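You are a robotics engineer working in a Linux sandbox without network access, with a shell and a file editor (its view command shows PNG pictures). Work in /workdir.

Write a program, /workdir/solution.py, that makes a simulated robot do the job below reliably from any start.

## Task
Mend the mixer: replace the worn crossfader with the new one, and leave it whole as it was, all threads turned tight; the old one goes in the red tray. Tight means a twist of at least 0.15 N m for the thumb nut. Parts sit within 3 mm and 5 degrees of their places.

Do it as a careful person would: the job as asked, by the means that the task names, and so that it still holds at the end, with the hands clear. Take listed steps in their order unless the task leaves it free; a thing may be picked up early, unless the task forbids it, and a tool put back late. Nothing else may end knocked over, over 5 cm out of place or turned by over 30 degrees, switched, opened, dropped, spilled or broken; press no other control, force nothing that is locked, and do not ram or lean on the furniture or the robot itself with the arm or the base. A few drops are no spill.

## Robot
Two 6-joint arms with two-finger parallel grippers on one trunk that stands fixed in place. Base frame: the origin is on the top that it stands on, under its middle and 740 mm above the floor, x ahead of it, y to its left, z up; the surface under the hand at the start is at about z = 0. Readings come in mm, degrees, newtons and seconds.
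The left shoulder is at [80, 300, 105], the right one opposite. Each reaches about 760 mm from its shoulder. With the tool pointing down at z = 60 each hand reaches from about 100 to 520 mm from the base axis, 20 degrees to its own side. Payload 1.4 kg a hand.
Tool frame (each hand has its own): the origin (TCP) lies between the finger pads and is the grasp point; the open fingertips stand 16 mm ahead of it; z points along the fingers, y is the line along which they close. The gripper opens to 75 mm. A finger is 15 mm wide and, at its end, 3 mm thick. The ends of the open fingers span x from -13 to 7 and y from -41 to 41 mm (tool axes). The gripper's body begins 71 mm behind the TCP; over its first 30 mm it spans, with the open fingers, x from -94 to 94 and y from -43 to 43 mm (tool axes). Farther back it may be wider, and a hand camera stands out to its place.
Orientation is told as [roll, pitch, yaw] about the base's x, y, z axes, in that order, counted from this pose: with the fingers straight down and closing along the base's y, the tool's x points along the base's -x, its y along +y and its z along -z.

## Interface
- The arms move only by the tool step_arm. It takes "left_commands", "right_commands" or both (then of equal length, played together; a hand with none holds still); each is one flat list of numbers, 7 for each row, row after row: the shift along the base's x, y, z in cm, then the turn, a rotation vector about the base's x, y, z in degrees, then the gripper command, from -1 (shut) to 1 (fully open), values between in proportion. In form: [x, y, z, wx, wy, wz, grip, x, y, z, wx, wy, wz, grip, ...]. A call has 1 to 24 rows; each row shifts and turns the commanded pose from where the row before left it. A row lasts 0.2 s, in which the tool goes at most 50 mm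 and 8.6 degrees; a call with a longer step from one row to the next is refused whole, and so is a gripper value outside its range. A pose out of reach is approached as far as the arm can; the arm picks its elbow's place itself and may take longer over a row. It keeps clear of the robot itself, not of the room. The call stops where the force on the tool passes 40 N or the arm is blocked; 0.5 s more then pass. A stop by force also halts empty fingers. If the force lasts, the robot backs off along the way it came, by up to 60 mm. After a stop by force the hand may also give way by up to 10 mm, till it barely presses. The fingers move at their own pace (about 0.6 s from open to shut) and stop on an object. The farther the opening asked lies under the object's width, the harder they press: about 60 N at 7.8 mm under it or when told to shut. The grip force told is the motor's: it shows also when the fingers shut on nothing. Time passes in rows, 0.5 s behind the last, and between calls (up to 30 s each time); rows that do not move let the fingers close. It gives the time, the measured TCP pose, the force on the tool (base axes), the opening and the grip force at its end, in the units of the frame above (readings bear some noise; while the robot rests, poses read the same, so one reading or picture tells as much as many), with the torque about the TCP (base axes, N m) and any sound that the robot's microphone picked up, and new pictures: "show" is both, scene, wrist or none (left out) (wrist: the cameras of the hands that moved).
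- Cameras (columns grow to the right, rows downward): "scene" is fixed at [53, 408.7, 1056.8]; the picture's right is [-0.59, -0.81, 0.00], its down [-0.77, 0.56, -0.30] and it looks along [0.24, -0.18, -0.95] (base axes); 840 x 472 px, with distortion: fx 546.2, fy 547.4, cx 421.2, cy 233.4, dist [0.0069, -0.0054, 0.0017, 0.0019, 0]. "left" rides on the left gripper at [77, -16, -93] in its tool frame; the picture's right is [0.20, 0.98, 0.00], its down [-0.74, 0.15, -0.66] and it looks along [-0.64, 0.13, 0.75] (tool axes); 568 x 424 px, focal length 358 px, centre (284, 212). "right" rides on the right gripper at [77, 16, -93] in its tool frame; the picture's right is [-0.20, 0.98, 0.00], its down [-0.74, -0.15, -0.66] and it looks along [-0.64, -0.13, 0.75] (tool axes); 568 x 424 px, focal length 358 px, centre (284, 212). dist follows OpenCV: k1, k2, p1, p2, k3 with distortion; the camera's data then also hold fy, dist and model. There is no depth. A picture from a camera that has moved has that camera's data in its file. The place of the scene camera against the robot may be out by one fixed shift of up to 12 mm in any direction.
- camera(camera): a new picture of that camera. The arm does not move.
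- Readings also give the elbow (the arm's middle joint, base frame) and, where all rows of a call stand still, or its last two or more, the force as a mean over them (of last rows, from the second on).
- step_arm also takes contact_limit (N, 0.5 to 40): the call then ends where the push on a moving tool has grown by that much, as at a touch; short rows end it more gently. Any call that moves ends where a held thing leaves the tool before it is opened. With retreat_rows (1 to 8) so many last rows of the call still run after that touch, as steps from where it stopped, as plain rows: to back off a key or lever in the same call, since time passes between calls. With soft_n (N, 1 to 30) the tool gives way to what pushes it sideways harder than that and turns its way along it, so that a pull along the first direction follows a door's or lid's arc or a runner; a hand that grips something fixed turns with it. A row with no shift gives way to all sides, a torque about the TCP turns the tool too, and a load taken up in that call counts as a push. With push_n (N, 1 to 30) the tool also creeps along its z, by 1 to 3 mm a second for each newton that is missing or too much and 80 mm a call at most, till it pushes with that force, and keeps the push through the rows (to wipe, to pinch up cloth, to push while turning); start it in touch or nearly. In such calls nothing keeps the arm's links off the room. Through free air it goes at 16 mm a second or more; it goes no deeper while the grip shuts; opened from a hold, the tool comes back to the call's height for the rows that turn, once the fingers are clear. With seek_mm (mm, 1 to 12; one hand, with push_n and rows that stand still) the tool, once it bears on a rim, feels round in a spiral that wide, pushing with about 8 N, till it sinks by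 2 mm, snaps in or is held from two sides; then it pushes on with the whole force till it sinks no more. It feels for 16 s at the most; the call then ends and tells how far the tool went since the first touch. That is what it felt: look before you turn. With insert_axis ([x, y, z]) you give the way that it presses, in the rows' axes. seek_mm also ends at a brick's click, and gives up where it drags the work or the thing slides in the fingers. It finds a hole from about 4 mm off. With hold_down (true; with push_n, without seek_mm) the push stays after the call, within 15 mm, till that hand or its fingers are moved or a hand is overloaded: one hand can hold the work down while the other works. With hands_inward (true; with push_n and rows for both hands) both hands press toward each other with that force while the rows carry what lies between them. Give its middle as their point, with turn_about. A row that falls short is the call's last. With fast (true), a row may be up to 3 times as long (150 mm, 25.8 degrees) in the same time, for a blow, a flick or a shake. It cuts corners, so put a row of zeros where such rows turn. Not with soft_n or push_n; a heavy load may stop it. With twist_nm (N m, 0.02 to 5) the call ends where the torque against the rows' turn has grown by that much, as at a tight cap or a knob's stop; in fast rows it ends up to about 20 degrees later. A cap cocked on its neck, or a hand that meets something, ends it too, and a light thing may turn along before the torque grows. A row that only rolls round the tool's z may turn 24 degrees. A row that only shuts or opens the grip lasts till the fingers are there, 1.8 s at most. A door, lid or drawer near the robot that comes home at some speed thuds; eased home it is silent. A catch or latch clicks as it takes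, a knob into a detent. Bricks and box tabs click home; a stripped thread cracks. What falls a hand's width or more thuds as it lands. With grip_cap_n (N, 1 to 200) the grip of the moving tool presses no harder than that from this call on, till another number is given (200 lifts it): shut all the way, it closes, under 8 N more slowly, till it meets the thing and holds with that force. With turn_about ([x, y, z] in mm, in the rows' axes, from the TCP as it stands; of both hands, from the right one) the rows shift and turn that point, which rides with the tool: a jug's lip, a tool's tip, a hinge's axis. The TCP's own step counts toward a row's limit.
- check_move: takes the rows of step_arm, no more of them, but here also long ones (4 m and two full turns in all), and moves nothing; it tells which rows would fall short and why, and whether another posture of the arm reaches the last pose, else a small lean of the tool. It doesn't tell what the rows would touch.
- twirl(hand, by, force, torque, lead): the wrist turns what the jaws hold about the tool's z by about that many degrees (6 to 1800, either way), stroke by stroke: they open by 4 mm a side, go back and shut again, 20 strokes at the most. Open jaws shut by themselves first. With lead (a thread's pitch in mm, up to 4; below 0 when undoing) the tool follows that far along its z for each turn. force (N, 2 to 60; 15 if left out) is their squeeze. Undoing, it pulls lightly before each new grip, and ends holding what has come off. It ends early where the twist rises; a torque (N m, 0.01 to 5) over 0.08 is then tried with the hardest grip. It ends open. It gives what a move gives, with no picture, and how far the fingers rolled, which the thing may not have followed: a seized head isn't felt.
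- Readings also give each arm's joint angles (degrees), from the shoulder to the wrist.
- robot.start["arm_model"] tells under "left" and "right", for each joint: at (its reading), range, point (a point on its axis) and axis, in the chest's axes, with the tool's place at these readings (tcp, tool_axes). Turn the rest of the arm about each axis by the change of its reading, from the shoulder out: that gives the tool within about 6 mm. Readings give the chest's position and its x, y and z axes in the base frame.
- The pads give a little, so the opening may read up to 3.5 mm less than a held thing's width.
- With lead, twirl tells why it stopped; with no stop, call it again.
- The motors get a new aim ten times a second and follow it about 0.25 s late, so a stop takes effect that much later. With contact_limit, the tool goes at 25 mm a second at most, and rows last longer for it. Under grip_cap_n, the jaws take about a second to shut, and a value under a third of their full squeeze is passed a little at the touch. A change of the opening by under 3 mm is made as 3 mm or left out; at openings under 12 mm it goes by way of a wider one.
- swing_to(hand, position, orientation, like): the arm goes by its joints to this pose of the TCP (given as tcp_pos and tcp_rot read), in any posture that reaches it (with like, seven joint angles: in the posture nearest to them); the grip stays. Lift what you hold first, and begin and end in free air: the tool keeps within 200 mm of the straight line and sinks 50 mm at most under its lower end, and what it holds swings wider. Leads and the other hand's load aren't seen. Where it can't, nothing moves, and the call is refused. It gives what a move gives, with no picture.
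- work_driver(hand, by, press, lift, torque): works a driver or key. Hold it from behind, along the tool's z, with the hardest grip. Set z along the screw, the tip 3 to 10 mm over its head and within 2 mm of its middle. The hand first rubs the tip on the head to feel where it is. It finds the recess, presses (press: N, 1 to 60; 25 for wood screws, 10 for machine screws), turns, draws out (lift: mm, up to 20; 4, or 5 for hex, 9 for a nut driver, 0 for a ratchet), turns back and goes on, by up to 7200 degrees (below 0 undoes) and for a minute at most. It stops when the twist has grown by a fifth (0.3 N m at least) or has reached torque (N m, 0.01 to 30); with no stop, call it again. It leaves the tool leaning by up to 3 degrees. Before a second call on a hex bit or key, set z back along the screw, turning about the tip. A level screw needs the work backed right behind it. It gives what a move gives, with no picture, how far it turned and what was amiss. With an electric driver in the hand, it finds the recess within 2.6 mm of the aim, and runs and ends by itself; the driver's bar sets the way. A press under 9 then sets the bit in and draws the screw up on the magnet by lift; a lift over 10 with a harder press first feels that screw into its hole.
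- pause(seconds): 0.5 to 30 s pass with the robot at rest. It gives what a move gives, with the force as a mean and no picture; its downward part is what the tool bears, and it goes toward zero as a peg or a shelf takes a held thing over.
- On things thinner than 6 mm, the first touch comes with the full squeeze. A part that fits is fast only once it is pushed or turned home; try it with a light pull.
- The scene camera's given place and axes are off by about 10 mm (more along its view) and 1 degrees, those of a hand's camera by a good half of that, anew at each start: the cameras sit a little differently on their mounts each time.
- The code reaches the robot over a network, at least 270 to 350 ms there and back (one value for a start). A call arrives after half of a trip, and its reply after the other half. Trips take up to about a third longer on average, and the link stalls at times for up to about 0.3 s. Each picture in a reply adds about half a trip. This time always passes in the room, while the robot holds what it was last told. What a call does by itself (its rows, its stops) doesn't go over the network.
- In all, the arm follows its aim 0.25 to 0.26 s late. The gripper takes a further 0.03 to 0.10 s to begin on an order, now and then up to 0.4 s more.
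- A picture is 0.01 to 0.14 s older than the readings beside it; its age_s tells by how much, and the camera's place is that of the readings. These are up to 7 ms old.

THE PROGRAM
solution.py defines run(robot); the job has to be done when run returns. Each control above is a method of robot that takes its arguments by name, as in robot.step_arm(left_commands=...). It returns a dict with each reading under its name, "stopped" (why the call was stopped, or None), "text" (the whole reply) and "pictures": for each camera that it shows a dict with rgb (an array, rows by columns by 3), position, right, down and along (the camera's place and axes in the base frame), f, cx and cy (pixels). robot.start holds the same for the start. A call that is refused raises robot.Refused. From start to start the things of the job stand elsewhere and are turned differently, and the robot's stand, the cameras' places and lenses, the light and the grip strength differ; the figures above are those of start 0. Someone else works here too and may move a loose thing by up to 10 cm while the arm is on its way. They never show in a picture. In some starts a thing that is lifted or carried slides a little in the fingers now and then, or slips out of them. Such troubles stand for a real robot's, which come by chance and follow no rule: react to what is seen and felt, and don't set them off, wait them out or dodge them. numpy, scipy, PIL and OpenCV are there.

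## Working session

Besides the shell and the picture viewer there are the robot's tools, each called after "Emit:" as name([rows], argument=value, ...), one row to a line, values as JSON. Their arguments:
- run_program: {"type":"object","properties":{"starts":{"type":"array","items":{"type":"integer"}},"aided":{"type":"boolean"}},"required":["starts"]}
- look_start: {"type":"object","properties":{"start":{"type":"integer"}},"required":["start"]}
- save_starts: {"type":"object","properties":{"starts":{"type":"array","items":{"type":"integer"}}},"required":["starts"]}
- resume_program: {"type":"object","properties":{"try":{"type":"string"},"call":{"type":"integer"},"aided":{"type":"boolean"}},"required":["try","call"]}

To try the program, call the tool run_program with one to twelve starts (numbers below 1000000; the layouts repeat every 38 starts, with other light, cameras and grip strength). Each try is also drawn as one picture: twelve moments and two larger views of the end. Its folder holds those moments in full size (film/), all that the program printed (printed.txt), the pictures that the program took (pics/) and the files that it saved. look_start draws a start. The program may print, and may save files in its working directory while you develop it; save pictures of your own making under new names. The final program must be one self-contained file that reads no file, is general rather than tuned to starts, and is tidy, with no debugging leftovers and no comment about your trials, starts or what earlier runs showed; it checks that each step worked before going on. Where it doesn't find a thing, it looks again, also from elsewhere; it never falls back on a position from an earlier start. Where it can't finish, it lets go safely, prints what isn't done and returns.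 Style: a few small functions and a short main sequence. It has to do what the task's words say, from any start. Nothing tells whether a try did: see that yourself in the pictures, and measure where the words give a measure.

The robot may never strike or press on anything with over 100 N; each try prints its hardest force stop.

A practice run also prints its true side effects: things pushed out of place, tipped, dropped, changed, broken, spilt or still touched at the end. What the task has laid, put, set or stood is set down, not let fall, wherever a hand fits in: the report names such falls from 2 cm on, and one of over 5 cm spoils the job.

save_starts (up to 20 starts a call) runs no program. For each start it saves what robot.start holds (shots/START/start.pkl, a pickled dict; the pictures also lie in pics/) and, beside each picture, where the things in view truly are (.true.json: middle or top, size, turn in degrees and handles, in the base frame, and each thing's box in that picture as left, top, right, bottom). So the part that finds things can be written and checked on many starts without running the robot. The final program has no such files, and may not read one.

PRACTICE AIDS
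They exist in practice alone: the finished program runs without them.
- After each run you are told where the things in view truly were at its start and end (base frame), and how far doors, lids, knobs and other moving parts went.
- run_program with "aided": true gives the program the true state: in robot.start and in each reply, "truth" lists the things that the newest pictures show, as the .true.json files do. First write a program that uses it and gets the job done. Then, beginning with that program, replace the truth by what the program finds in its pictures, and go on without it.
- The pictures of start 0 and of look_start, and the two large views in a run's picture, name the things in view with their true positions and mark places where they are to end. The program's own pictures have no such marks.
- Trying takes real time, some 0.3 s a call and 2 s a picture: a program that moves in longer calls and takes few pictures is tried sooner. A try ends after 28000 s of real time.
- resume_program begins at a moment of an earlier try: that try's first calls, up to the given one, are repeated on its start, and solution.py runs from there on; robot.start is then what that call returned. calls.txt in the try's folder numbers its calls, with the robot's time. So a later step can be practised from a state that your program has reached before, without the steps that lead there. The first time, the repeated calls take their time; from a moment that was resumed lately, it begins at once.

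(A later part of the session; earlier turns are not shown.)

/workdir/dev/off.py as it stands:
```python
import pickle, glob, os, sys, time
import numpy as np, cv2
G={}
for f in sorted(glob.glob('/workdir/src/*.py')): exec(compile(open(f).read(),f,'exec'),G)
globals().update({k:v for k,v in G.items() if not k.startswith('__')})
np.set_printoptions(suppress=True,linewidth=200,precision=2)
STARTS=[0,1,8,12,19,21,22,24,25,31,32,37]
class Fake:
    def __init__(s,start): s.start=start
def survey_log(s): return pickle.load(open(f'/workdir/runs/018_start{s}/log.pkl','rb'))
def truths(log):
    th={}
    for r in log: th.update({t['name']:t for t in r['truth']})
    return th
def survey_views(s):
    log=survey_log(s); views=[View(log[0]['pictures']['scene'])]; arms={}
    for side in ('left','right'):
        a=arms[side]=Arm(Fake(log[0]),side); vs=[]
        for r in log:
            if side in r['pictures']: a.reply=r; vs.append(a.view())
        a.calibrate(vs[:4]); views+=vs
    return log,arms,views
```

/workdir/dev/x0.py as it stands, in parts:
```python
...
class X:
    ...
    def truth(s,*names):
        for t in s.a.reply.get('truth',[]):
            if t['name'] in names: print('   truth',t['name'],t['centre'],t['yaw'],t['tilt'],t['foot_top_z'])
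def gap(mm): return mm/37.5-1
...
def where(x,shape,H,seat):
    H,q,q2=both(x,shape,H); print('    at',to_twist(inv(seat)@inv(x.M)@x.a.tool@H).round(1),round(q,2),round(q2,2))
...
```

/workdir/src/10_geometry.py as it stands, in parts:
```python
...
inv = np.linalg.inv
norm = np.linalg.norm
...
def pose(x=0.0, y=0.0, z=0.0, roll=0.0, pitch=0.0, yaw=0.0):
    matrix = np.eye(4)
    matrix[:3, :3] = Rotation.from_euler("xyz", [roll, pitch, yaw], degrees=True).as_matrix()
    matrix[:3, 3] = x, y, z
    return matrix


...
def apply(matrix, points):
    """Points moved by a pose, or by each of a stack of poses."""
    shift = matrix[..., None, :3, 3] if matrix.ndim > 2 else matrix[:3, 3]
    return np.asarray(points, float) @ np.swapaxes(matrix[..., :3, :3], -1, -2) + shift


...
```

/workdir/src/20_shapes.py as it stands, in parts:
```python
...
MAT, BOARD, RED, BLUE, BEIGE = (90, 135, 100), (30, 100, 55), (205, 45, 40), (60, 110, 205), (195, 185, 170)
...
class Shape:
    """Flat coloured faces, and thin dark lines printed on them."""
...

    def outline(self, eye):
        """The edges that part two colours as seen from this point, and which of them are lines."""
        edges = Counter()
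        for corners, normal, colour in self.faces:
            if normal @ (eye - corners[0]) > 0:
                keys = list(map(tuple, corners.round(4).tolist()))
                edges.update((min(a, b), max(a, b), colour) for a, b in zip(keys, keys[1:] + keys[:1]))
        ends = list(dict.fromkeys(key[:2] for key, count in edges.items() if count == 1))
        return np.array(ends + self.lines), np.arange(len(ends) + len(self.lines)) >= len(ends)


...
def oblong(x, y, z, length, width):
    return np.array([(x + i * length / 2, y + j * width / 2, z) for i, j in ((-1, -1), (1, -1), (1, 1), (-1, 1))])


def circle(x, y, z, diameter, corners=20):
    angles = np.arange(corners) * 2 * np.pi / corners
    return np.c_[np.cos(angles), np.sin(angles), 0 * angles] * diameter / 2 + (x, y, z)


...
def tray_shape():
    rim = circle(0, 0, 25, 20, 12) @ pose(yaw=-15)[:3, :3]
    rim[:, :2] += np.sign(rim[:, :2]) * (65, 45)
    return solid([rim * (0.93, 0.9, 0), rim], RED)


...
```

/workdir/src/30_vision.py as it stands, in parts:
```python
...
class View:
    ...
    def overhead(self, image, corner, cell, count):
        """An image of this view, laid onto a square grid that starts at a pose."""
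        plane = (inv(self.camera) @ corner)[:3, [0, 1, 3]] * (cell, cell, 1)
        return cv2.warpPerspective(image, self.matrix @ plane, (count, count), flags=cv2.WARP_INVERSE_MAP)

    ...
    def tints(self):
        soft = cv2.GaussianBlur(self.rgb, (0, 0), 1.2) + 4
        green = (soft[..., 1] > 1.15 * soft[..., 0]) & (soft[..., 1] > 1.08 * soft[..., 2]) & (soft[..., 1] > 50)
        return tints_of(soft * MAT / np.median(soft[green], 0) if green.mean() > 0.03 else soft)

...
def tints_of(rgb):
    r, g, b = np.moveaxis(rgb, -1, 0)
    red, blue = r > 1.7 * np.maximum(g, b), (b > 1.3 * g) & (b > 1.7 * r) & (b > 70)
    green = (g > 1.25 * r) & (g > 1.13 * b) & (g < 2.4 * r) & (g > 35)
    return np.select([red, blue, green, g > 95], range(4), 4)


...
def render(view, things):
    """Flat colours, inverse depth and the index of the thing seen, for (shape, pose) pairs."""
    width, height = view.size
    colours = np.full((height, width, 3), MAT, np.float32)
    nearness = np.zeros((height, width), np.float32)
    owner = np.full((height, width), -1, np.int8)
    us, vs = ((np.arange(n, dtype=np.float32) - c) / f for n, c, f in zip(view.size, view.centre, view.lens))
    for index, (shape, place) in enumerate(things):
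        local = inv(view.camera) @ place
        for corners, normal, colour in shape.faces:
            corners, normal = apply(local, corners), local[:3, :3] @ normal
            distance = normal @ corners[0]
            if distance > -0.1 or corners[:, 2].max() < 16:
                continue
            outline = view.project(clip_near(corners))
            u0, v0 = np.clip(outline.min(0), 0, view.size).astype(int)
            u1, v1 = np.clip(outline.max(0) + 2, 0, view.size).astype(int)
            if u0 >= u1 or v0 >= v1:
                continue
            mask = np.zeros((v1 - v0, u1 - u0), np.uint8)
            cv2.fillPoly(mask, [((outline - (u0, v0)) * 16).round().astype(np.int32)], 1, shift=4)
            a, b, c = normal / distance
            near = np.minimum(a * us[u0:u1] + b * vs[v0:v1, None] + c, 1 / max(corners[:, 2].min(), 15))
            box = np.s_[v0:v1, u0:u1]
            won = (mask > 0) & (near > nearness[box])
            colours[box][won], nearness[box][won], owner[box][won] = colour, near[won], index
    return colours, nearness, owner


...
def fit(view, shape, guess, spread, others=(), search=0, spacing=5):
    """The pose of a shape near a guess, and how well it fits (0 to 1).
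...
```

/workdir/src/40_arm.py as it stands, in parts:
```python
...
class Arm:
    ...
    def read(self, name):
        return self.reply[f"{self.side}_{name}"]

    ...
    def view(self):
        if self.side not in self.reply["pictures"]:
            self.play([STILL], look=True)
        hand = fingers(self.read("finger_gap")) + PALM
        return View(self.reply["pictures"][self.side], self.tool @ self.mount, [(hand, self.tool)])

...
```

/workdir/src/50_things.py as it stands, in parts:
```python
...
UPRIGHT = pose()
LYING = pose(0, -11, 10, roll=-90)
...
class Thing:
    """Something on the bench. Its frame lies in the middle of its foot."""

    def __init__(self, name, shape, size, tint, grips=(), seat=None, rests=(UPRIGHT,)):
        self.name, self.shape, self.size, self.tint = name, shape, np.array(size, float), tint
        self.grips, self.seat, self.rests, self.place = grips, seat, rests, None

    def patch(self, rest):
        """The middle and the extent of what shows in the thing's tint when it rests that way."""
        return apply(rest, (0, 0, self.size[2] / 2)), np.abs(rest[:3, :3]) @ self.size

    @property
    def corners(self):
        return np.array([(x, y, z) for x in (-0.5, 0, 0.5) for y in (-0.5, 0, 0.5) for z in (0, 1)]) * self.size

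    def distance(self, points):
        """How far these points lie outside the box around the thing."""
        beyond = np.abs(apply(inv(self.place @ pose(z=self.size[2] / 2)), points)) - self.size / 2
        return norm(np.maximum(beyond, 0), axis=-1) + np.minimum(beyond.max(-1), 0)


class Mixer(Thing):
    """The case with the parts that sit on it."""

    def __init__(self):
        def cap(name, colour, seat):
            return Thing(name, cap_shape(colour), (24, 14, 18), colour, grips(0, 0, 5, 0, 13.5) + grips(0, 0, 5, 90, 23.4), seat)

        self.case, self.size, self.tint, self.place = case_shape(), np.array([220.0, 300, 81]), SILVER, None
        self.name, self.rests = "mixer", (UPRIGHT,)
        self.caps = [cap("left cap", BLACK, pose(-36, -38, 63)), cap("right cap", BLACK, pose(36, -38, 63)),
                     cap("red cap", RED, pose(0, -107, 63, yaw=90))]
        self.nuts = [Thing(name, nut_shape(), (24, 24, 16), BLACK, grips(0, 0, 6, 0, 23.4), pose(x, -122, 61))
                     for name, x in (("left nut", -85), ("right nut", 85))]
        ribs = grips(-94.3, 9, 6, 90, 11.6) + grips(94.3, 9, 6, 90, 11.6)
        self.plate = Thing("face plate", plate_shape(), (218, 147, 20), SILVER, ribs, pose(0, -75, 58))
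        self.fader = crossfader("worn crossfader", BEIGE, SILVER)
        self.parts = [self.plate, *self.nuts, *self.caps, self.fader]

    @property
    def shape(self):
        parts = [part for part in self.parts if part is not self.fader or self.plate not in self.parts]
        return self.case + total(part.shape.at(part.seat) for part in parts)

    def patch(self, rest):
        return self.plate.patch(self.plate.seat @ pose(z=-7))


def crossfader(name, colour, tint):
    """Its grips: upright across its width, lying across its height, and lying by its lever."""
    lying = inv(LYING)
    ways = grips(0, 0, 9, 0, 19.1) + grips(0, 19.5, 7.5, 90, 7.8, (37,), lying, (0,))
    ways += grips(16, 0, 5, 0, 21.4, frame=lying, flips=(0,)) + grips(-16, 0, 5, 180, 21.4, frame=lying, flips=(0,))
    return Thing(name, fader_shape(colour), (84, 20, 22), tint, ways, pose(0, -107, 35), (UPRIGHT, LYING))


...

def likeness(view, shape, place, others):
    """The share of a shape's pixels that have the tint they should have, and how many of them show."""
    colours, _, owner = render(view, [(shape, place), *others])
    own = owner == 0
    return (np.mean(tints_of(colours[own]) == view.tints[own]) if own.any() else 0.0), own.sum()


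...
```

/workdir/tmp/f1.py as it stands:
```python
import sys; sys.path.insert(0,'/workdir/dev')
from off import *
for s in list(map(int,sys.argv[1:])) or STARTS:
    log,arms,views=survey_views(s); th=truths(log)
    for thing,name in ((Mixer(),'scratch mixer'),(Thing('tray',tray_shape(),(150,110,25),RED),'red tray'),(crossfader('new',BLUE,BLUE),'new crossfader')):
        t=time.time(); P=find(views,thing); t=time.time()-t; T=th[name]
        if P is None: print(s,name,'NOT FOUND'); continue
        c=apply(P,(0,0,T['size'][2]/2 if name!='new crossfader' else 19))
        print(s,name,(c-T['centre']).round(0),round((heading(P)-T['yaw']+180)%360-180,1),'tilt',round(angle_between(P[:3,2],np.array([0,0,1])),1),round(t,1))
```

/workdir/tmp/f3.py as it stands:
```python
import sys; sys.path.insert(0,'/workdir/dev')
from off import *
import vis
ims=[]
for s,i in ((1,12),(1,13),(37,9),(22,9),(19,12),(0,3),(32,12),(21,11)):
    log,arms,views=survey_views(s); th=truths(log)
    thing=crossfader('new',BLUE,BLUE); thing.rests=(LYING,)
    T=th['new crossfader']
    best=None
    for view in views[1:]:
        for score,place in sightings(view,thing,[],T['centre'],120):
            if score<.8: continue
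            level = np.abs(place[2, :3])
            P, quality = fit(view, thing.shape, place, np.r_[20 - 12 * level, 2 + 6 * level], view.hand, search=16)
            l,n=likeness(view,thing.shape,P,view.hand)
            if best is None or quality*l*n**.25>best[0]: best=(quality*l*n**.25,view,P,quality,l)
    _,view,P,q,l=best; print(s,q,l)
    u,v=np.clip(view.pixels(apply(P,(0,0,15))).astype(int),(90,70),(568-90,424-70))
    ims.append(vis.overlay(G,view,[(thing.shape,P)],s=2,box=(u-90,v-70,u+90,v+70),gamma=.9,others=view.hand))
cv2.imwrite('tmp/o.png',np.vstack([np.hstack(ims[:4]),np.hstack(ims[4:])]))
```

View /workdir/tmp/o.png

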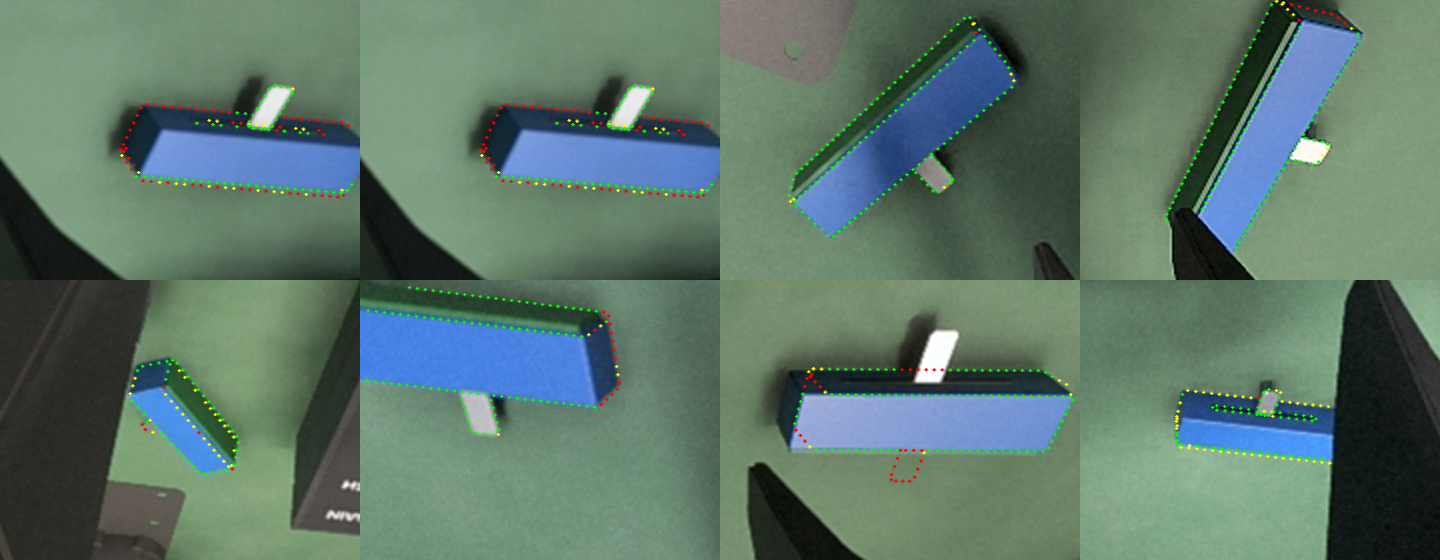

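View /workdir/tmp/sv24.png

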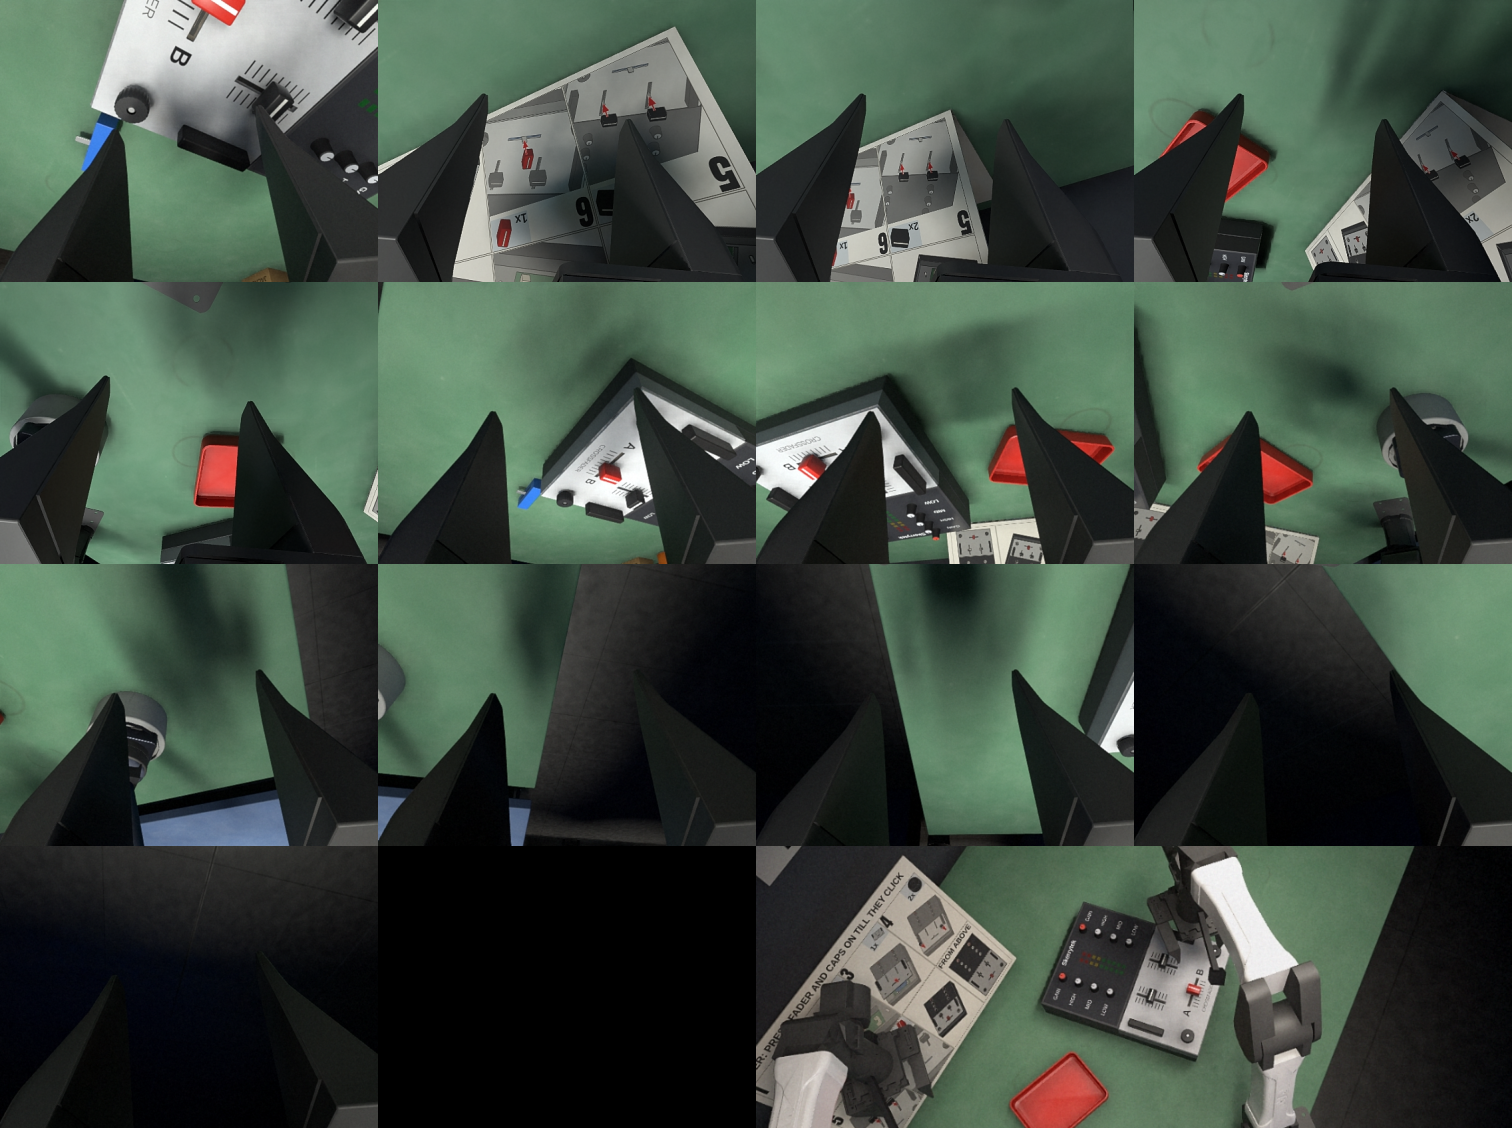

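```bash
cd /workdir; python3 - <<'E'
p='/workdir/src/20_shapes.py'; s=open(p).read()
s=s.replace('''    def outline(self, eye):''','''    def shaded(self, place):
        """The shape as it looks in light from above."""
        return Shape([(corners, normal, colour if place[2, :3] @ normal > 0.6 else tuple(0.6 * np.array(colour)))
                      for corners, normal, colour in self.faces], self.lines)

    def outline(self, eye):''')
open(p,'w').write(s)
p='/workdir/src/30_vision.py'; s=open(p).read()
s=s.replace('''        local = inv(view.camera) @ place
        self.ends, thin =''','''        local, shape = inv(view.camera) @ place, shape.shaded(place)
        self.ends, thin =''')
open(p,'w').write(s)
E
python3 tmp/f3.py
cat > tmp/f4.py <<'E'
import sys; sys.path.insert(0,'/workdir/dev')
from off import *
sh=Shape.shaded
for s in STARTS:
    log,arms,views=survey_views(s); th=truths(log); m=Mixer(); T=th['scratch mixer']; M=pose(*T['centre'][:2],yaw=T['yaw']); out=[]
    for v in views[1:]:
        if likeness(v,m.shape,M,v.hand)[1]<30000: continue
        Shape.shaded=lambda s,p:s
        P,q=fit(v,m.shape,M,(20,20,10,3,3,5),v.hand,search=40); P,q=fit(v,m.shape,P,(20,20,10,3,3,5),v.hand,search=10)
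        Shape.shaded=sh
        P2,q2=fit(v,m.shape,M,(20,20,10,3,3,5),v.hand,search=40);P2,q2=fit(v,m.shape,P2,(20,20,10,3,3,5),v.hand,search=10)
        out.append(f'{q:.2f}/{q2:.2f}({norm((P-P2)[:3,3]):.1f})')
    print(s,*out)
E
python3 tmp/f4.py
```

```text
1 0.6833077602470465 0.7266713091922006
1 0.6833077602470465 0.7266713091922006
37 0.7687349797606429 0.7341796134899583
22 0.7670476411004856 0.6061580104889189
19 0.698644390017906 0.5585365853658537
0 0.7494932940617899 0.7270229007633587
32 0.6381664485261571 0.6460037759597231
21 0.7676860415890453 0.8378607809847198
0 0.56/0.60(2.5)
1 0.67/0.78(2.4) 0.69/0.73(1.3) 0.62/0.71(0.7)
8 0.73/0.69(0.0) 0.75/0.74(0.3) 0.72/0.74(0.3) 0.71/0.73(0.8)
12 0.73/0.70(0.0) 0.67/0.67(0.8) 0.65/0.69(0.6) 0.66/0.71(2.7)
19 0.72/0.72(0.6) 0.64/0.70(2.1)
21 0.78/0.70(0.1) 0.76/0.77(0.1) 0.75/0.76(0.1) 0.70/0.75(4.0) 0.78/0.79(0.1)
22 0.77/0.78(0.4) 0.58/0.60(2.5) 0.60/0.61(0.5) 0.61/0.65(3.0) 0.64/0.64(0.7)
24 0.79/0.77(0.0) 0.70/0.70(0.3) 0.62/0.74(4.3)
25 0.76/0.76(0.9) 0.65/0.62(0.2) 0.64/0.65(0.4) 0.72/0.69(3.8) 0.66/0.67(1.5)
31 0.73/0.74(0.7) 0.72/0.75(0.2) 0.63/0.68(0.8) 0.60/0.70(2.6)
32 0.72/0.69(0.1) 0.77/0.76(0.0) 0.71/0.69(0.0)
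37 0.68/0.65(0.8) 0.63/0.64(0.1) 0.64/0.68(1.4)
```

View /workdir/tmp/o.png

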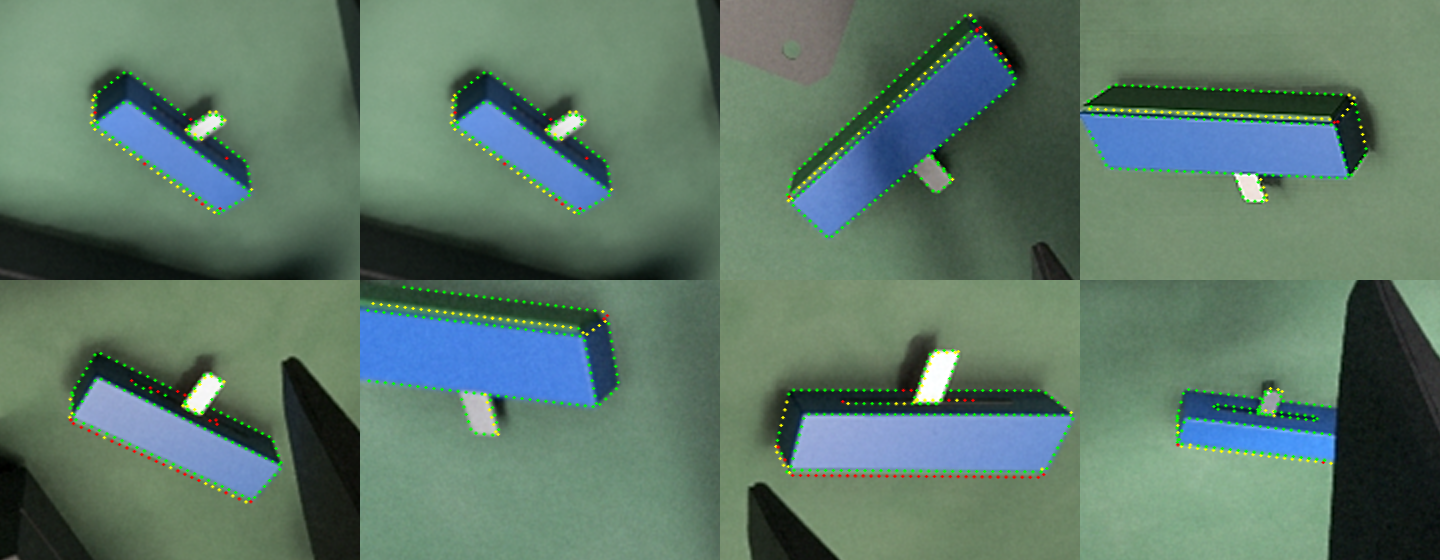

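```bash
cd /workdir; python3 - <<'E'
p='/workdir/src/50_things.py'; s=open(p).read()
s=s[:s.index('def likeness')]+'''def merit(view, shape, place, others):
    """Grows with the share of a shape's pixels that have the right tint, and slowly with their number."""
    colours, _, owner = render(view, [(shape, place), *view.hand, *others])
    own = owner == 0
    return np.sum(tints_of(colours[own]) == view.tints[own]) / (own.sum() + 100) * (own.sum() / 5000) ** 0.15


def sightings(view, thing, others, middle, radius):
    """The poses at which a patch of the thing's tint and size shows best, with their scores."""
    votes = view.votes(thing.tint, others)
    for rest in thing.rests:
        centre, extent = thing.patch(rest)
        cell = max(extent[:2].min() / 20, radius / 200)
        inner = (extent[:2] / cell / 2).round().astype(int) * 2 + 1
        outer = inner + 2 * (inner.min() // 4 + 1)
        found = []
        for yaw in range(0, 180, 6):
            corner = pose(*middle[:2], centre[2], yaw=yaw) @ pose(-radius, -radius)
            grid = view.overhead(votes, corner, cell, int(2 * radius / cell))
            inside, around = (cv2.boxFilter(grid, -1, tuple(map(int, box)), normalize=False) for box in (inner, outer))
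            scores = inside / inner.prod() - 0.5 * (around - inside) / (outer.prod() - inner.prod())
            for _ in range(3):
                _, score, _, spot = cv2.minMaxLoc(scores)
                found.append((score, corner @ pose(*np.multiply(spot, cell))))
                cv2.circle(scores, spot, int(inner.max()), -1, -1)
        for _ in range(3):
            score, place = max(found, key=lambda pair: pair[0], default=(0, pose()))
            found = [pair for pair in found if norm(pair[1][:2] - place[:2]) > 0.6 * extent.max() or pair[1][0, :2] @ place[0, :2] < 0.7]
            if score > thing.least_score:
                yield from ((score, place @ pose(yaw=flip) @ pose(*-centre) @ rest) for flip in (0, 180))


def find(views, thing, others=(), middle=(250, 0), radius=600):
    """The pose at which a thing is most surely seen in these views, or None."""
    shape, others = thing.shape, list(others)
    found = [(merit(view, shape, place, others) * score ** 0.5, place, view)
             for view in views for score, place in sightings(view, thing, others, middle, radius)]
    trials = [(0.25, None)]
    for _, place, view in sorted(found, key=lambda entry: -entry[0])[:12]:
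        level = np.abs(place[2, :3])
        for search in (24, 8):
            place, quality = fit(view, shape, place, np.r_[20 - 13 * level, 1.5 + 6 * level], view.hand + others, search)
        trials.append((quality * merit(view, shape, place, others), place))
    print([round(t[0],2) for t in trials[1:]])
    return max(trials, key=lambda trial: trial[0])[1]
'''
s=s.replace('''    """Something on the bench. Its frame lies in the middle of its foot."""
''','''    """Something on the bench. Its frame lies in the middle of its foot."""
    least_score = 0.6
''').replace('''    """The case with the parts that sit on it."""
''','''    """The case with the parts that sit on it."""
    least_score = 0.25
''')
open(p,'w').write(s)
E
python3 tmp/f1.py
```

```text
[np.float64(0.74), np.float64(0.69), np.float64(0.02), np.float64(0.18), np.float64(0.12), np.float64(0.12), np.float64(0.03), np.float64(0.05), np.float64(0.11), np.float64(0.03), np.float64(0.02), np.float64(0.1)]
0 scratch mixer [-23.  -0.  -7.] -1.3 tilt 1.3 3.6
[np.float64(0.89), np.float64(0.9), np.float64(0.88), np.float64(0.88), np.float64(0.07), np.float64(0.05), np.float64(0.08), np.float64(0.08), np.float64(0.64), np.float64(0.64), np.float64(0.37), np.float64(0.37)]
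0 red tray [-2.  3. -2.] 0.3 tilt 1.6 1.4
[np.float64(0.27), np.float64(0.27), np.float64(0.32), np.float64(0.24), np.float64(0.24), np.float64(0.56), np.float64(0.22), np.float64(0.21), np.float64(0.21), np.float64(0.21), np.float64(0.39), np.float64(0.46)]
0 new crossfader [-8. -4.  1.] 179.9 tilt 89.7 3.2
[np.float64(0.87), np.float64(0.85), np.float64(0.96), np.float64(0.05), np.float64(0.06), np.float64(0.04), np.float64(0.42), np.float64(0.04), np.float64(0.35), np.float64(0.11), np.float64(0.21), np.float64(0.11)]
1 scratch mixer [ 8. -1.  8.] 0.8 tilt 3.7 4.7
[np.float64(0.82), np.float64(0.82), np.float64(0.86), np.float64(0.86), np.float64(0.17), np.float64(0.16), np.float64(0.18), np.float64(0.18), np.float64(0.76), np.float64(0.76), np.float64(0.09), np.float64(0.09)]
1 red tray [ -8. -19.   5.] -179.5 tilt 3.9 1.6
[np.float64(0.44), np.float64(0.27), np.float64(0.27), np.float64(0.43), np.float64(0.25), np.float64(0.26), np.float64(0.24), np.float64(0.24), np.float64(0.28), np.float64(0.29), np.float64(0.23), np.float64(0.26)]
1 new crossfader [-2.  8.  2.] -178.9 tilt 91.7 2.9
[np.float64(1.06), np.float64(0.82), np.float64(0.88), np.float64(0.23), np.float64(0.12), np.float64(0.3), np.float64(0.17), np.float64(0.82), np.float64(0.07), np.float64(0.03), np.float64(0.14), np.float64(0.23)]
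8 scratch mixer [ 3. -7. -4.] 2.9 tilt 4.4 4.4
[np.float64(0.76), np.float64(0.76), np.float64(0.77), np.float64(0.77), np.float64(0.66), np.float64(0.65), np.float64(0.75), np.float64(0.76), np.float64(0.73), np.float64(0.74), np.float64(0.65), np.float64(0.66)]
8 red tray [ 5.  2. -1.] -176.5 tilt 3.7 1.7
[np.float64(0.11), np.float64(0.11), np.float64(0.2), np.float64(0.14), np.float64(0.15), np.float64(0.21), np.float64(0.23), np.float64(0.22)]
8 new crossfader NOT FOUND
[np.float64(0.89), np.float64(0.56), np.float64(0.83), np.float64(0.91), np.float64(0.01), np.float64(0.22), np.float64(0.03), np.float64(0.18), np.float64(0.15), np.float64(0.09), np.float64(0.09), np.float64(0.14)]
12 scratch mixer [ -9.  19. -18.] 0.6 tilt 3.5 3.8
[np.float64(0.72), np.float64(0.72), np.float64(0.78), np.float64(0.78), np.float64(0.32), np.float64(0.31), np.float64(0.1), np.float64(0.1), np.float64(0.12), np.float64(0.12), np.float64(0.1), np.float64(0.09)]
12 red tray [-1.  5.  4.] -0.3 tilt 1.9 1.3
[np.float64(0.3), np.float64(0.16), np.float64(0.17), np.float64(0.13), np.float64(0.13), np.float64(0.3), np.float64(0.22), np.float64(0.08), np.float64(0.08), np.float64(0.27)]
12 new crossfader [8. 5. 1.] -179.2 tilt 89.9 2.7
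[np.float64(0.84), np.float64(0.82), np.float64(0.72), np.float64(0.07), np.float64(0.72), np.float64(0.1), np.float64(0.82), np.float64(0.81), np.float64(0.02), np.float64(0.11), np.float64(0.05), np.float64(0.16)]
19 scratch mixer [ 2. -2.  3.] 2.1 tilt 2.2 3.6
[np.float64(0.72), np.float64(0.72), np.float64(0.32), np.float64(0.32), np.float64(0.56), np.float64(0.56), np.float64(0.17), np.float64(0.16), np.float64(0.72), np.float64(0.71), np.float64(0.1), np.float64(0.1)]
19 red tray [-28.  19.  -1.] -0.5 tilt 1.3 1.2
[np.float64(0.21), np.float64(0.21), np.float64(0.17), np.float64(0.18), np.float64(0.23), np.float64(0.2), np.float64(0.2), np.float64(0.36), np.float64(0.23), np.float64(0.17), np.float64(0.18), np.float64(0.32)]
19 new crossfader [-0. 13.  4.] -176.6 tilt 91.6 2.8
[np.float64(0.55), np.float64(0.95), np.float64(1.06), np.float64(0.08), np.float64(0.22), np.float64(0.06), np.float64(0.46), np.float64(0.13), np.float64(0.28), np.float64(0.04), np.float64(0.1), np.float64(0.81)]
21 scratch mixer [-7. -1. -7.] -2.2 tilt 2.2 3.5
[np.float64(0.88), np.float64(0.88), np.float64(0.66), np.float64(0.69), np.float64(0.13), np.float64(0.12), np.float64(0.15), np.float64(0.16), np.float64(0.11), np.float64(0.11), np.float64(0.12), np.float64(0.12)]
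21 red tray [-12.  -8.  -3.] 176.7 tilt 3.0 1.2
[np.float64(0.55), np.float64(0.32), np.float64(0.32), np.float64(0.55), np.float64(0.33), np.float64(0.33), np.float64(0.58), np.float64(0.59), np.float64(0.27), np.float64(0.27), np.float64(0.26), np.float64(0.28)]
21 new crossfader [-7.  4. -9.] 176.8 tilt 90.4 2.8
[np.float64(0.08), np.float64(0.5), np.float64(0.23), np.float64(0.09), np.float64(0.25), np.float64(0.06), np.float64(0.06), np.float64(1.03), np.float64(0.13), np.float64(0.19), np.float64(0.06), np.float64(0.02)]
22 scratch mixer [-3.  1.  2.] 0.7 tilt 2.0 3.5
[np.float64(0.83), np.float64(0.83), np.float64(0.09), np.float64(0.09), np.float64(0.14), np.float64(0.13), np.float64(0.75), np.float64(0.75), np.float64(0.74), np.float64(0.74), np.float64(0.09), np.float64(0.09)]
22 red tray [-3. 10.  1.] 0.1 tilt 3.4 1.3
[np.float64(0.25), np.float64(0.25), np.float64(0.24), np.float64(0.24), np.float64(0.25), np.float64(0.25), np.float64(0.26), np.float64(0.22), np.float64(0.23), np.float64(0.47), np.float64(0.46), np.float64(0.44)]
22 new crossfader [-10.  -1.  -2.] -179.8 tilt 90.0 2.9
[np.float64(0.2), np.float64(0.14), np.float64(0.13), np.float64(0.18), np.float64(0.77), np.float64(0.1), np.float64(0.11), np.float64(0.09), np.float64(0.11), np.float64(0.09), np.float64(0.01), np.float64(0.08)]
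24 scratch mixer [ -1.  -9. -15.] -2.6 tilt 3.4 4.0
[np.float64(0.85), np.float64(0.85), np.float64(0.72), np.float64(0.72), np.float64(0.07), np.float64(0.07), np.float64(0.06), np.float64(0.07), np.float64(0.59), np.float64(0.59), np.float64(0.74), np.float64(0.74)]
24 red tray [-14.   6.   1.] -178.9 tilt 1.3 1.2
[np.float64(0.38), np.float64(0.38), np.float64(0.59), np.float64(0.17), np.float64(0.1), np.float64(0.1), np.float64(0.31), np.float64(0.09)]
24 new crossfader [-11.  -6. -10.] 177.4 tilt 90.1 2.3
[np.float64(0.54), np.float64(0.75), np.float64(0.22), np.float64(0.15), np.float64(0.13), np.float64(0.1), np.float64(0.09), np.float64(0.09), np.float64(0.33), np.float64(0.22), np.float64(0.1), np.float64(0.06)]
25 scratch mixer [ 4.  0. -2.] 2.5 tilt 2.0 3.2
[np.float64(0.93), np.float64(0.93), np.float64(0.86), np.float64(0.86), np.float64(0.13), np.float64(0.13)]
25 red tray [0. 4. 5.] 2.3 tilt 1.8 0.9
[np.float64(0.25), np.float64(0.25), np.float64(0.21), np.float64(0.21), np.float64(0.11), np.float64(0.11), np.float64(0.22), np.float64(0.19), np.float64(0.16), np.float64(0.43), np.float64(0.4), np.float64(0.13)]
25 new crossfader [ 0. -6. -6.] -177.9 tilt 91.1 2.7
[np.float64(0.09), np.float64(0.68), np.float64(0.8), np.float64(0.85), np.float64(0.68), np.float64(0.8), np.float64(0.85), np.float64(0.07), np.float64(0.02), np.float64(0.22), np.float64(0.17), np.float64(0.76)]
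31 scratch mixer [-2. -9.  9.] 1.4 tilt 2.6 3.4
[np.float64(0.72), np.float64(0.72), np.float64(0.96), np.float64(0.96), np.float64(0.72), np.float64(0.72), np.float64(0.24), np.float64(0.24), np.float64(0.19), np.float64(0.18), np.float64(0.26), np.float64(0.27)]
31 red tray [-6. 16.  9.] -0.2 tilt 4.9 1.2
[np.float64(0.27), np.float64(0.13), np.float64(0.13), np.float64(0.15)]
31 new crossfader [ -9. -12.  -0.] -179.6 tilt 90.2 2.0
[np.float64(0.96), np.float64(0.96), np.float64(0.12), np.float64(0.12), np.float64(0.11), np.float64(0.15), np.float64(0.09), np.float64(0.91), np.float64(0.23), np.float64(0.9), np.float64(0.32), np.float64(0.32)]
32 scratch mixer [ -1. -14.   3.] -2.2 tilt 2.4 4.1
[np.float64(0.78), np.float64(0.78), np.float64(0.11), np.float64(0.12), np.float64(0.12), np.float64(0.11), np.float64(0.49), np.float64(0.49), np.float64(0.27), np.float64(0.27), np.float64(0.3), np.float64(0.3)]
32 red tray [ 1. -3.  4.] 179.6 tilt 0.5 1.2
[np.float64(0.25), np.float64(0.25), np.float64(0.43), np.float64(0.26), np.float64(0.25), np.float64(0.15), np.float64(0.14), np.float64(0.23), np.float64(0.23), np.float64(0.39), np.float64(0.42), np.float64(0.26)]
32 new crossfader [ 7.  1. -2.] -179.9 tilt 90.6 2.6
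[np.float64(0.59), np.float64(0.19), np.float64(0.79), np.float64(0.33), np.float64(0.16), np.float64(0.09), np.float64(0.09), np.float64(0.01), np.float64(0.69), np.float64(0.05), np.float64(0.11), np.float64(0.0)]
37 scratch mixer [ 3. -0. -5.] -1.4 tilt 2.1 3.5
[np.float64(0.8), np.float64(0.79), np.float64(0.72), np.float64(0.72), np.float64(0.72), np.float64(0.73), np.float64(0.66), np.float64(0.66), np.float64(0.23), np.float64(0.24), np.float64(0.08), np.float64(0.07)]
37 red tray [ -4. -22.   5.] -2.0 tilt 2.1 1.3
[np.float64(0.31), np.float64(0.31), np.float64(0.32), np.float64(0.32), np.float64(0.32), np.float64(0.33), np.float64(0.57), np.float64(0.55), np.float64(0.21), np.float64(0.21), np.float64(0.19), np.float64(0.5)]
37 new crossfader [-20.  26.  -3.] 178.9 tilt 86.2 2.8
```

```bash
cd /workdir; python3 - <<'E'
p='/workdir/src/20_shapes.py'; s=open(p).read()
s=s.replace('''    def shaded(self, place):''','''    def shaded(self, place, light=0.6):''').replace("tuple(0.6 * np.array(colour))","tuple(light * np.array(colour))")
open(p,'w').write(s)
p='/workdir/src/50_things.py'; s=open(p).read()
s=s.replace('''    colours, _, owner = render(view, [(shape, place), *view.hand, *others])
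    own = owner == 0
    return np.sum(tints_of(colours[own]) == view.tints[own]) / (own.sum() + 100) * (own.sum() / 5000) ** 0.15
''','''    colours, _, owner = render(view, [(shape.shaded(place, 0), place), *view.hand, *others])
    colours, seen = colours[owner == 0], view.tints[owner == 0]
    right = np.where(colours.any(1), seen == tints_of(colours), seen != TINTS.index(MAT))
    return right.sum() / (len(right) + 100) * min(len(right) / 5000, 1) ** 0.15
''')
s=s.replace('''                yield from ((score, place @ pose(yaw=flip) @ pose(*-centre) @ rest) for flip in (0, 180))''','''                flips = (0,) if thing.symmetric and rest is UPRIGHT else (0, 180)
                yield from ((score, place @ pose(yaw=flip) @ pose(*-centre) @ rest) for flip in flips)''')
s=s.replace("seat=None, rests=(UPRIGHT,)):","seat=None, rests=(UPRIGHT,), symmetric=True):").replace("self.grips, self.seat, self.rests, self.place = grips, seat, rests, None","self.grips, self.seat, self.rests, self.symmetric, self.place = grips, seat, rests, symmetric, None")
s=s.replace('''self.name, self.rests = "mixer", (UPRIGHT,)''','''self.name, self.rests, self.symmetric = "mixer", (UPRIGHT,), False''')
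s=s.replace("ribs, pose(0, -75, 58))","ribs, pose(0, -75, 58), symmetric=False)")
s=s.replace("trials = [(0.25, None)]","trials = [(0.33, None)]").replace("[round(t[0],2) for t in trials[1:]]","*[f'{t[0]:.2f}' for t in trials[1:]],end=' | '")
open(p,'w').write(s)
E
python3 tmp/f1.py
cat > src/55_bench.py <<'E'


# ---------------------------------------------------------------- room on the bench

class Bench:
    """Where the mat is free, and how far a point is from what is known or may be in the way."""
    CORNER, CELL, COUNT = np.array([-600, -900]), 5, 360

    def __init__(self, views, things):
        self.things = list(things)
        known = [(thing.shape, thing.place) for thing in things]
        cells = np.stack(np.meshgrid(*[np.arange(self.COUNT)] * 2), -1) * self.CELL + self.CORNER
        tally = np.zeros((self.COUNT, self.COUNT))
        for view in views:
            far = norm(cells - view.camera[:2, 3], axis=-1)
            weight = 1 / (1 + (far / 250) ** 4) if view.hand else 0.2
            tally += weight * view.overhead(view.votes(MAT, known), pose(*self.CORNER), self.CELL, self.COUNT)
        mat = cv2.medianBlur((tally > 0.05).astype(np.uint8), 3)
        beside = np.min([thing.distance(np.dstack([cells, tally * 0 + 5])) for thing in things], 0)
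        self.mat, self.open = (self.depth(free) for free in (mat, mat | (beside < 45) | ((beside < 150) & (tally > -0.05))))
        self.tally = tally

    def depth(self, free):
        """How far each cell lies inside a region; below 0 outside it."""
        inside, outside = (cv2.distanceTransform(part.astype(np.uint8), cv2.DIST_L2, 5) for part in (free > 0, free == 0))
        return (inside - outside) * self.CELL

    def lookup(self, chart, points):
        column, row = np.moveaxis(np.clip((points[..., :2] - self.CORNER) / self.CELL + 0.5, 0, self.COUNT - 1).astype(int), -1, 0)
        return chart[row, column]
E
cat > tmp/b1.py <<'E'
import sys; sys.path.insert(0,'/workdir/dev')
from off import *
ims=[]
for s in STARTS:
    log,arms,views=survey_views(s); th=truths(log)
    things=[Mixer(),Thing('tray',tray_shape(),(150,110,25),RED),crossfader('new',BLUE,BLUE)]
    for t,n in zip(things,('scratch mixer','red tray','new crossfader')):
        t.place=pose(*th[n]['centre'][:2],yaw=th[n]['yaw'])
    things[2].place=things[2].place@pose(yaw=180)@pose(0,-8)@LYING
    b=Bench(views,things)
    im=np.zeros((360,360,3),'u1'); im[b.tally<-.05]=(60,40,40); im[b.open>0]=(160,160,160); im[b.mat>0]=(80,170,80)
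    px=lambda p:((np.array(p)[...,:2]-b.CORNER)/5).round().astype(int)
    for n,t in th.items():
        if 'centre' in t and t['foot_top_z'][0]<5:
            c=apply(pose(*t['centre'],yaw=t['yaw']),oblong(0,0,0,*t['size'][:2])); cv2.polylines(im,[px(c)],True,(0,0,255),1)
    for p in ((60,300),(60,-300)): cv2.circle(im,tuple(px(p)),8,(255,255,0),1); cv2.circle(im,tuple(px(p)),86,(255,255,0),1)
    cv2.circle(im,tuple(px((-40,-15))),11,(255,0,255),1)
    im=np.ascontiguousarray(im.transpose(1,0,2)[::-1,::-1][30:310]); cv2.putText(im,str(s),(5,15),0,.5,(255,255,255)); ims.append(im)
cv2.imwrite('tmp/o.png',np.vstack([np.hstack(ims[k:k+4]) for k in (0,4,8)]))
E
python3 tmp/b1.py
```

```text
0.66 0.09 0.13 0.53 0.16 0.13 0.02 0.11 0.03 0.11 0.10 0.03 | 0 scratch mixer [-23.  -0.  -7.] -1.3 tilt 1.3 3.7
0.82 0.63 0.64 0.05 0.73 0.35 0.05 0.09 0.85 0.12 0.25 | 0 red tray [1. 4. 0.] -179.7 tilt 1.2 1.3
0.30 0.33 0.32 0.27 0.33 0.55 0.54 0.26 0.50 | 0 new crossfader [-8. -4.  1.] 179.9 tilt 89.7 2.7
0.06 0.08 0.19 0.17 0.62 0.63 0.13 0.74 0.36 0.13 0.10 0.03 | 1 scratch mixer [ 8. -1.  8.] 0.8 tilt 3.7 3.5
0.79 0.77 0.15 0.59 0.16 0.69 0.09 0.45 0.14 0.61 0.29 | 1 red tray [-4. -2. 15.] 1.2 tilt 1.7 1.3
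0.55 0.41 0.53 0.41 0.42 0.35 0.29 0.33 0.31 0.30 0.37 0.25 | 1 new crossfader [-2.  8.  2.] -178.9 tilt 91.7 2.8
0.11 0.16 0.17 0.66 0.61 0.66 0.11 0.18 0.23 0.02 0.00 0.11 | 8 scratch mixer [12. 15. 15.] 2.9 tilt 4.3 4.4
0.64 0.61 0.54 0.63 0.54 0.62 0.55 0.55 0.63 0.28 0.60 0.52 | 8 red tray [-1. 14. 18.] -176.0 tilt 1.1 1.4
0.24 0.34 0.45 0.30 0.36 0.43 | 8 new crossfader [10.  5.  6.] -171.6 tilt 89.4 2.2
0.49 0.61 0.59 0.08 0.67 0.07 0.01 0.18 0.08 0.13 0.13 0.07 | 12 scratch mixer [ -9.  19. -18.] 0.6 tilt 3.5 3.6
0.73 0.39 0.71 0.11 0.12 0.14 0.10 0.06 | 12 red tray [-10.   7.   5.] -179.6 tilt 1.0 1.0
0.29 0.35 0.36 0.46 0.21 0.34 0.14 | 12 new crossfader [12.  5.  0.] 177.3 tilt 90.2 2.2
0.08 0.12 0.62 0.60 0.62 0.58 0.59 0.05 0.10 0.01 0.58 0.11 | 19 scratch mixer [-13.  14. -13.] -0.6 tilt 0.8 3.5
0.77 0.40 0.66 0.19 0.77 0.11 | 19 red tray [-28.  19.  -1.] -0.5 tilt 1.3 0.8
0.32 0.34 0.25 0.48 0.31 0.33 0.37 0.24 0.29 0.21 | 19 new crossfader [-0. 13.  4.] -176.6 tilt 91.6 2.6
0.50 0.10 0.05 0.08 0.65 0.08 0.71 0.15 0.05 0.05 0.24 0.16 | 21 scratch mixer [-7. -1. -7.] -2.2 tilt 2.2 3.5
0.70 0.82 0.12 0.14 0.11 0.13 | 21 red tray [-12.  -8.  -3.] 176.7 tilt 3.0 0.8
0.64 0.50 0.64 0.53 0.38 0.38 0.64 0.65 0.46 0.46 0.34 0.16 | 21 new crossfader [-7.  4. -9.] 176.8 tilt 90.4 2.9
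0.09 0.07 0.09 0.45 0.07 0.20 0.16 0.15 0.05 0.02 0.12 0.11 | 22 scratch mixer [21. -9. -6.] 0.5 tilt 0.9 3.6
0.65 0.79 0.07 0.11 0.80 0.09 0.08 0.54 0.14 | 22 red tray [-8. 10. -3.] -0.2 tilt 1.6 1.1
0.31 0.31 0.31 0.25 0.30 0.27 0.47 0.50 0.49 0.17 0.19 0.30 | 22 new crossfader [-7.  7. -3.] -180.0 tilt 88.5 2.8
0.19 0.12 0.13 0.11 0.09 0.06 0.13 0.07 0.14 0.12 0.01 0.01 | 24 scratch mixer NOT FOUND
0.82 0.74 0.07 0.06 0.64 0.78 | 24 red tray [-14.   6.   1.] -178.9 tilt 1.3 0.8
0.16 0.65 0.43 0.23 0.18 0.34 | 24 new crossfader [-11.  -6. -10.] 177.4 tilt 90.1 2.4
0.53 0.17 0.15 0.13 0.52 0.31 0.16 0.08 0.09 0.19 0.09 0.07 | 25 scratch mixer [-37. -28.  13.] -0.8 tilt 1.2 3.4
0.82 0.77 0.15 | 25 red tray [0. 4. 5.] 2.3 tilt 1.8 0.7
0.39 0.25 0.27 0.13 0.20 0.55 0.41 0.16 0.29 0.22 | 25 new crossfader [ 0. -6. -6.] -177.9 tilt 91.1 2.9
0.09 0.63 0.09 0.63 0.59 0.63 0.59 0.20 0.17 0.63 0.17 0.02 | 31 scratch mixer [-12. -10.  -3.] 0.9 tilt 0.5 3.6
0.75 0.29 0.23 0.28 0.75 0.84 0.10 | 31 red tray [-6. 16.  9.] 179.8 tilt 4.9 0.9
0.37 0.31 0.17 | 31 new crossfader [ -9. -12.  -0.] -179.6 tilt 90.2 2.1
0.12 0.15 0.13 0.10 0.09 0.63 0.63 0.04 0.62 0.22 0.22 0.62 | 32 scratch mixer [ -1. -14.   3.] -2.2 tilt 2.4 4.1
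0.80 0.58 0.12 0.12 0.29 0.41 | 32 red tray [ 1. -3.  4.] -0.4 tilt 0.5 0.8
0.40 0.39 0.31 0.52 0.52 0.41 0.18 0.47 0.37 0.31 0.18 0.30 | 32 new crossfader [-17.   7.   2.] -178.8 tilt 88.6 2.8
0.55 0.13 0.17 0.13 0.28 0.07 0.14 0.16 0.00 0.01 0.02 0.07 | 37 scratch mixer [-11.  -0.   1.] -0.7 tilt 0.7 3.2
0.80 0.72 0.73 0.70 0.24 0.09 0.19 | 37 red tray [ -4. -22.   5.] -2.0 tilt 2.1 0.9
0.36 0.36 0.34 0.36 0.58 0.28 0.56 0.57 0.23 0.34 0.28 0.28 | 37 new crossfader [-20.  26.  -3.] 178.9 tilt 86.2 2.9
```

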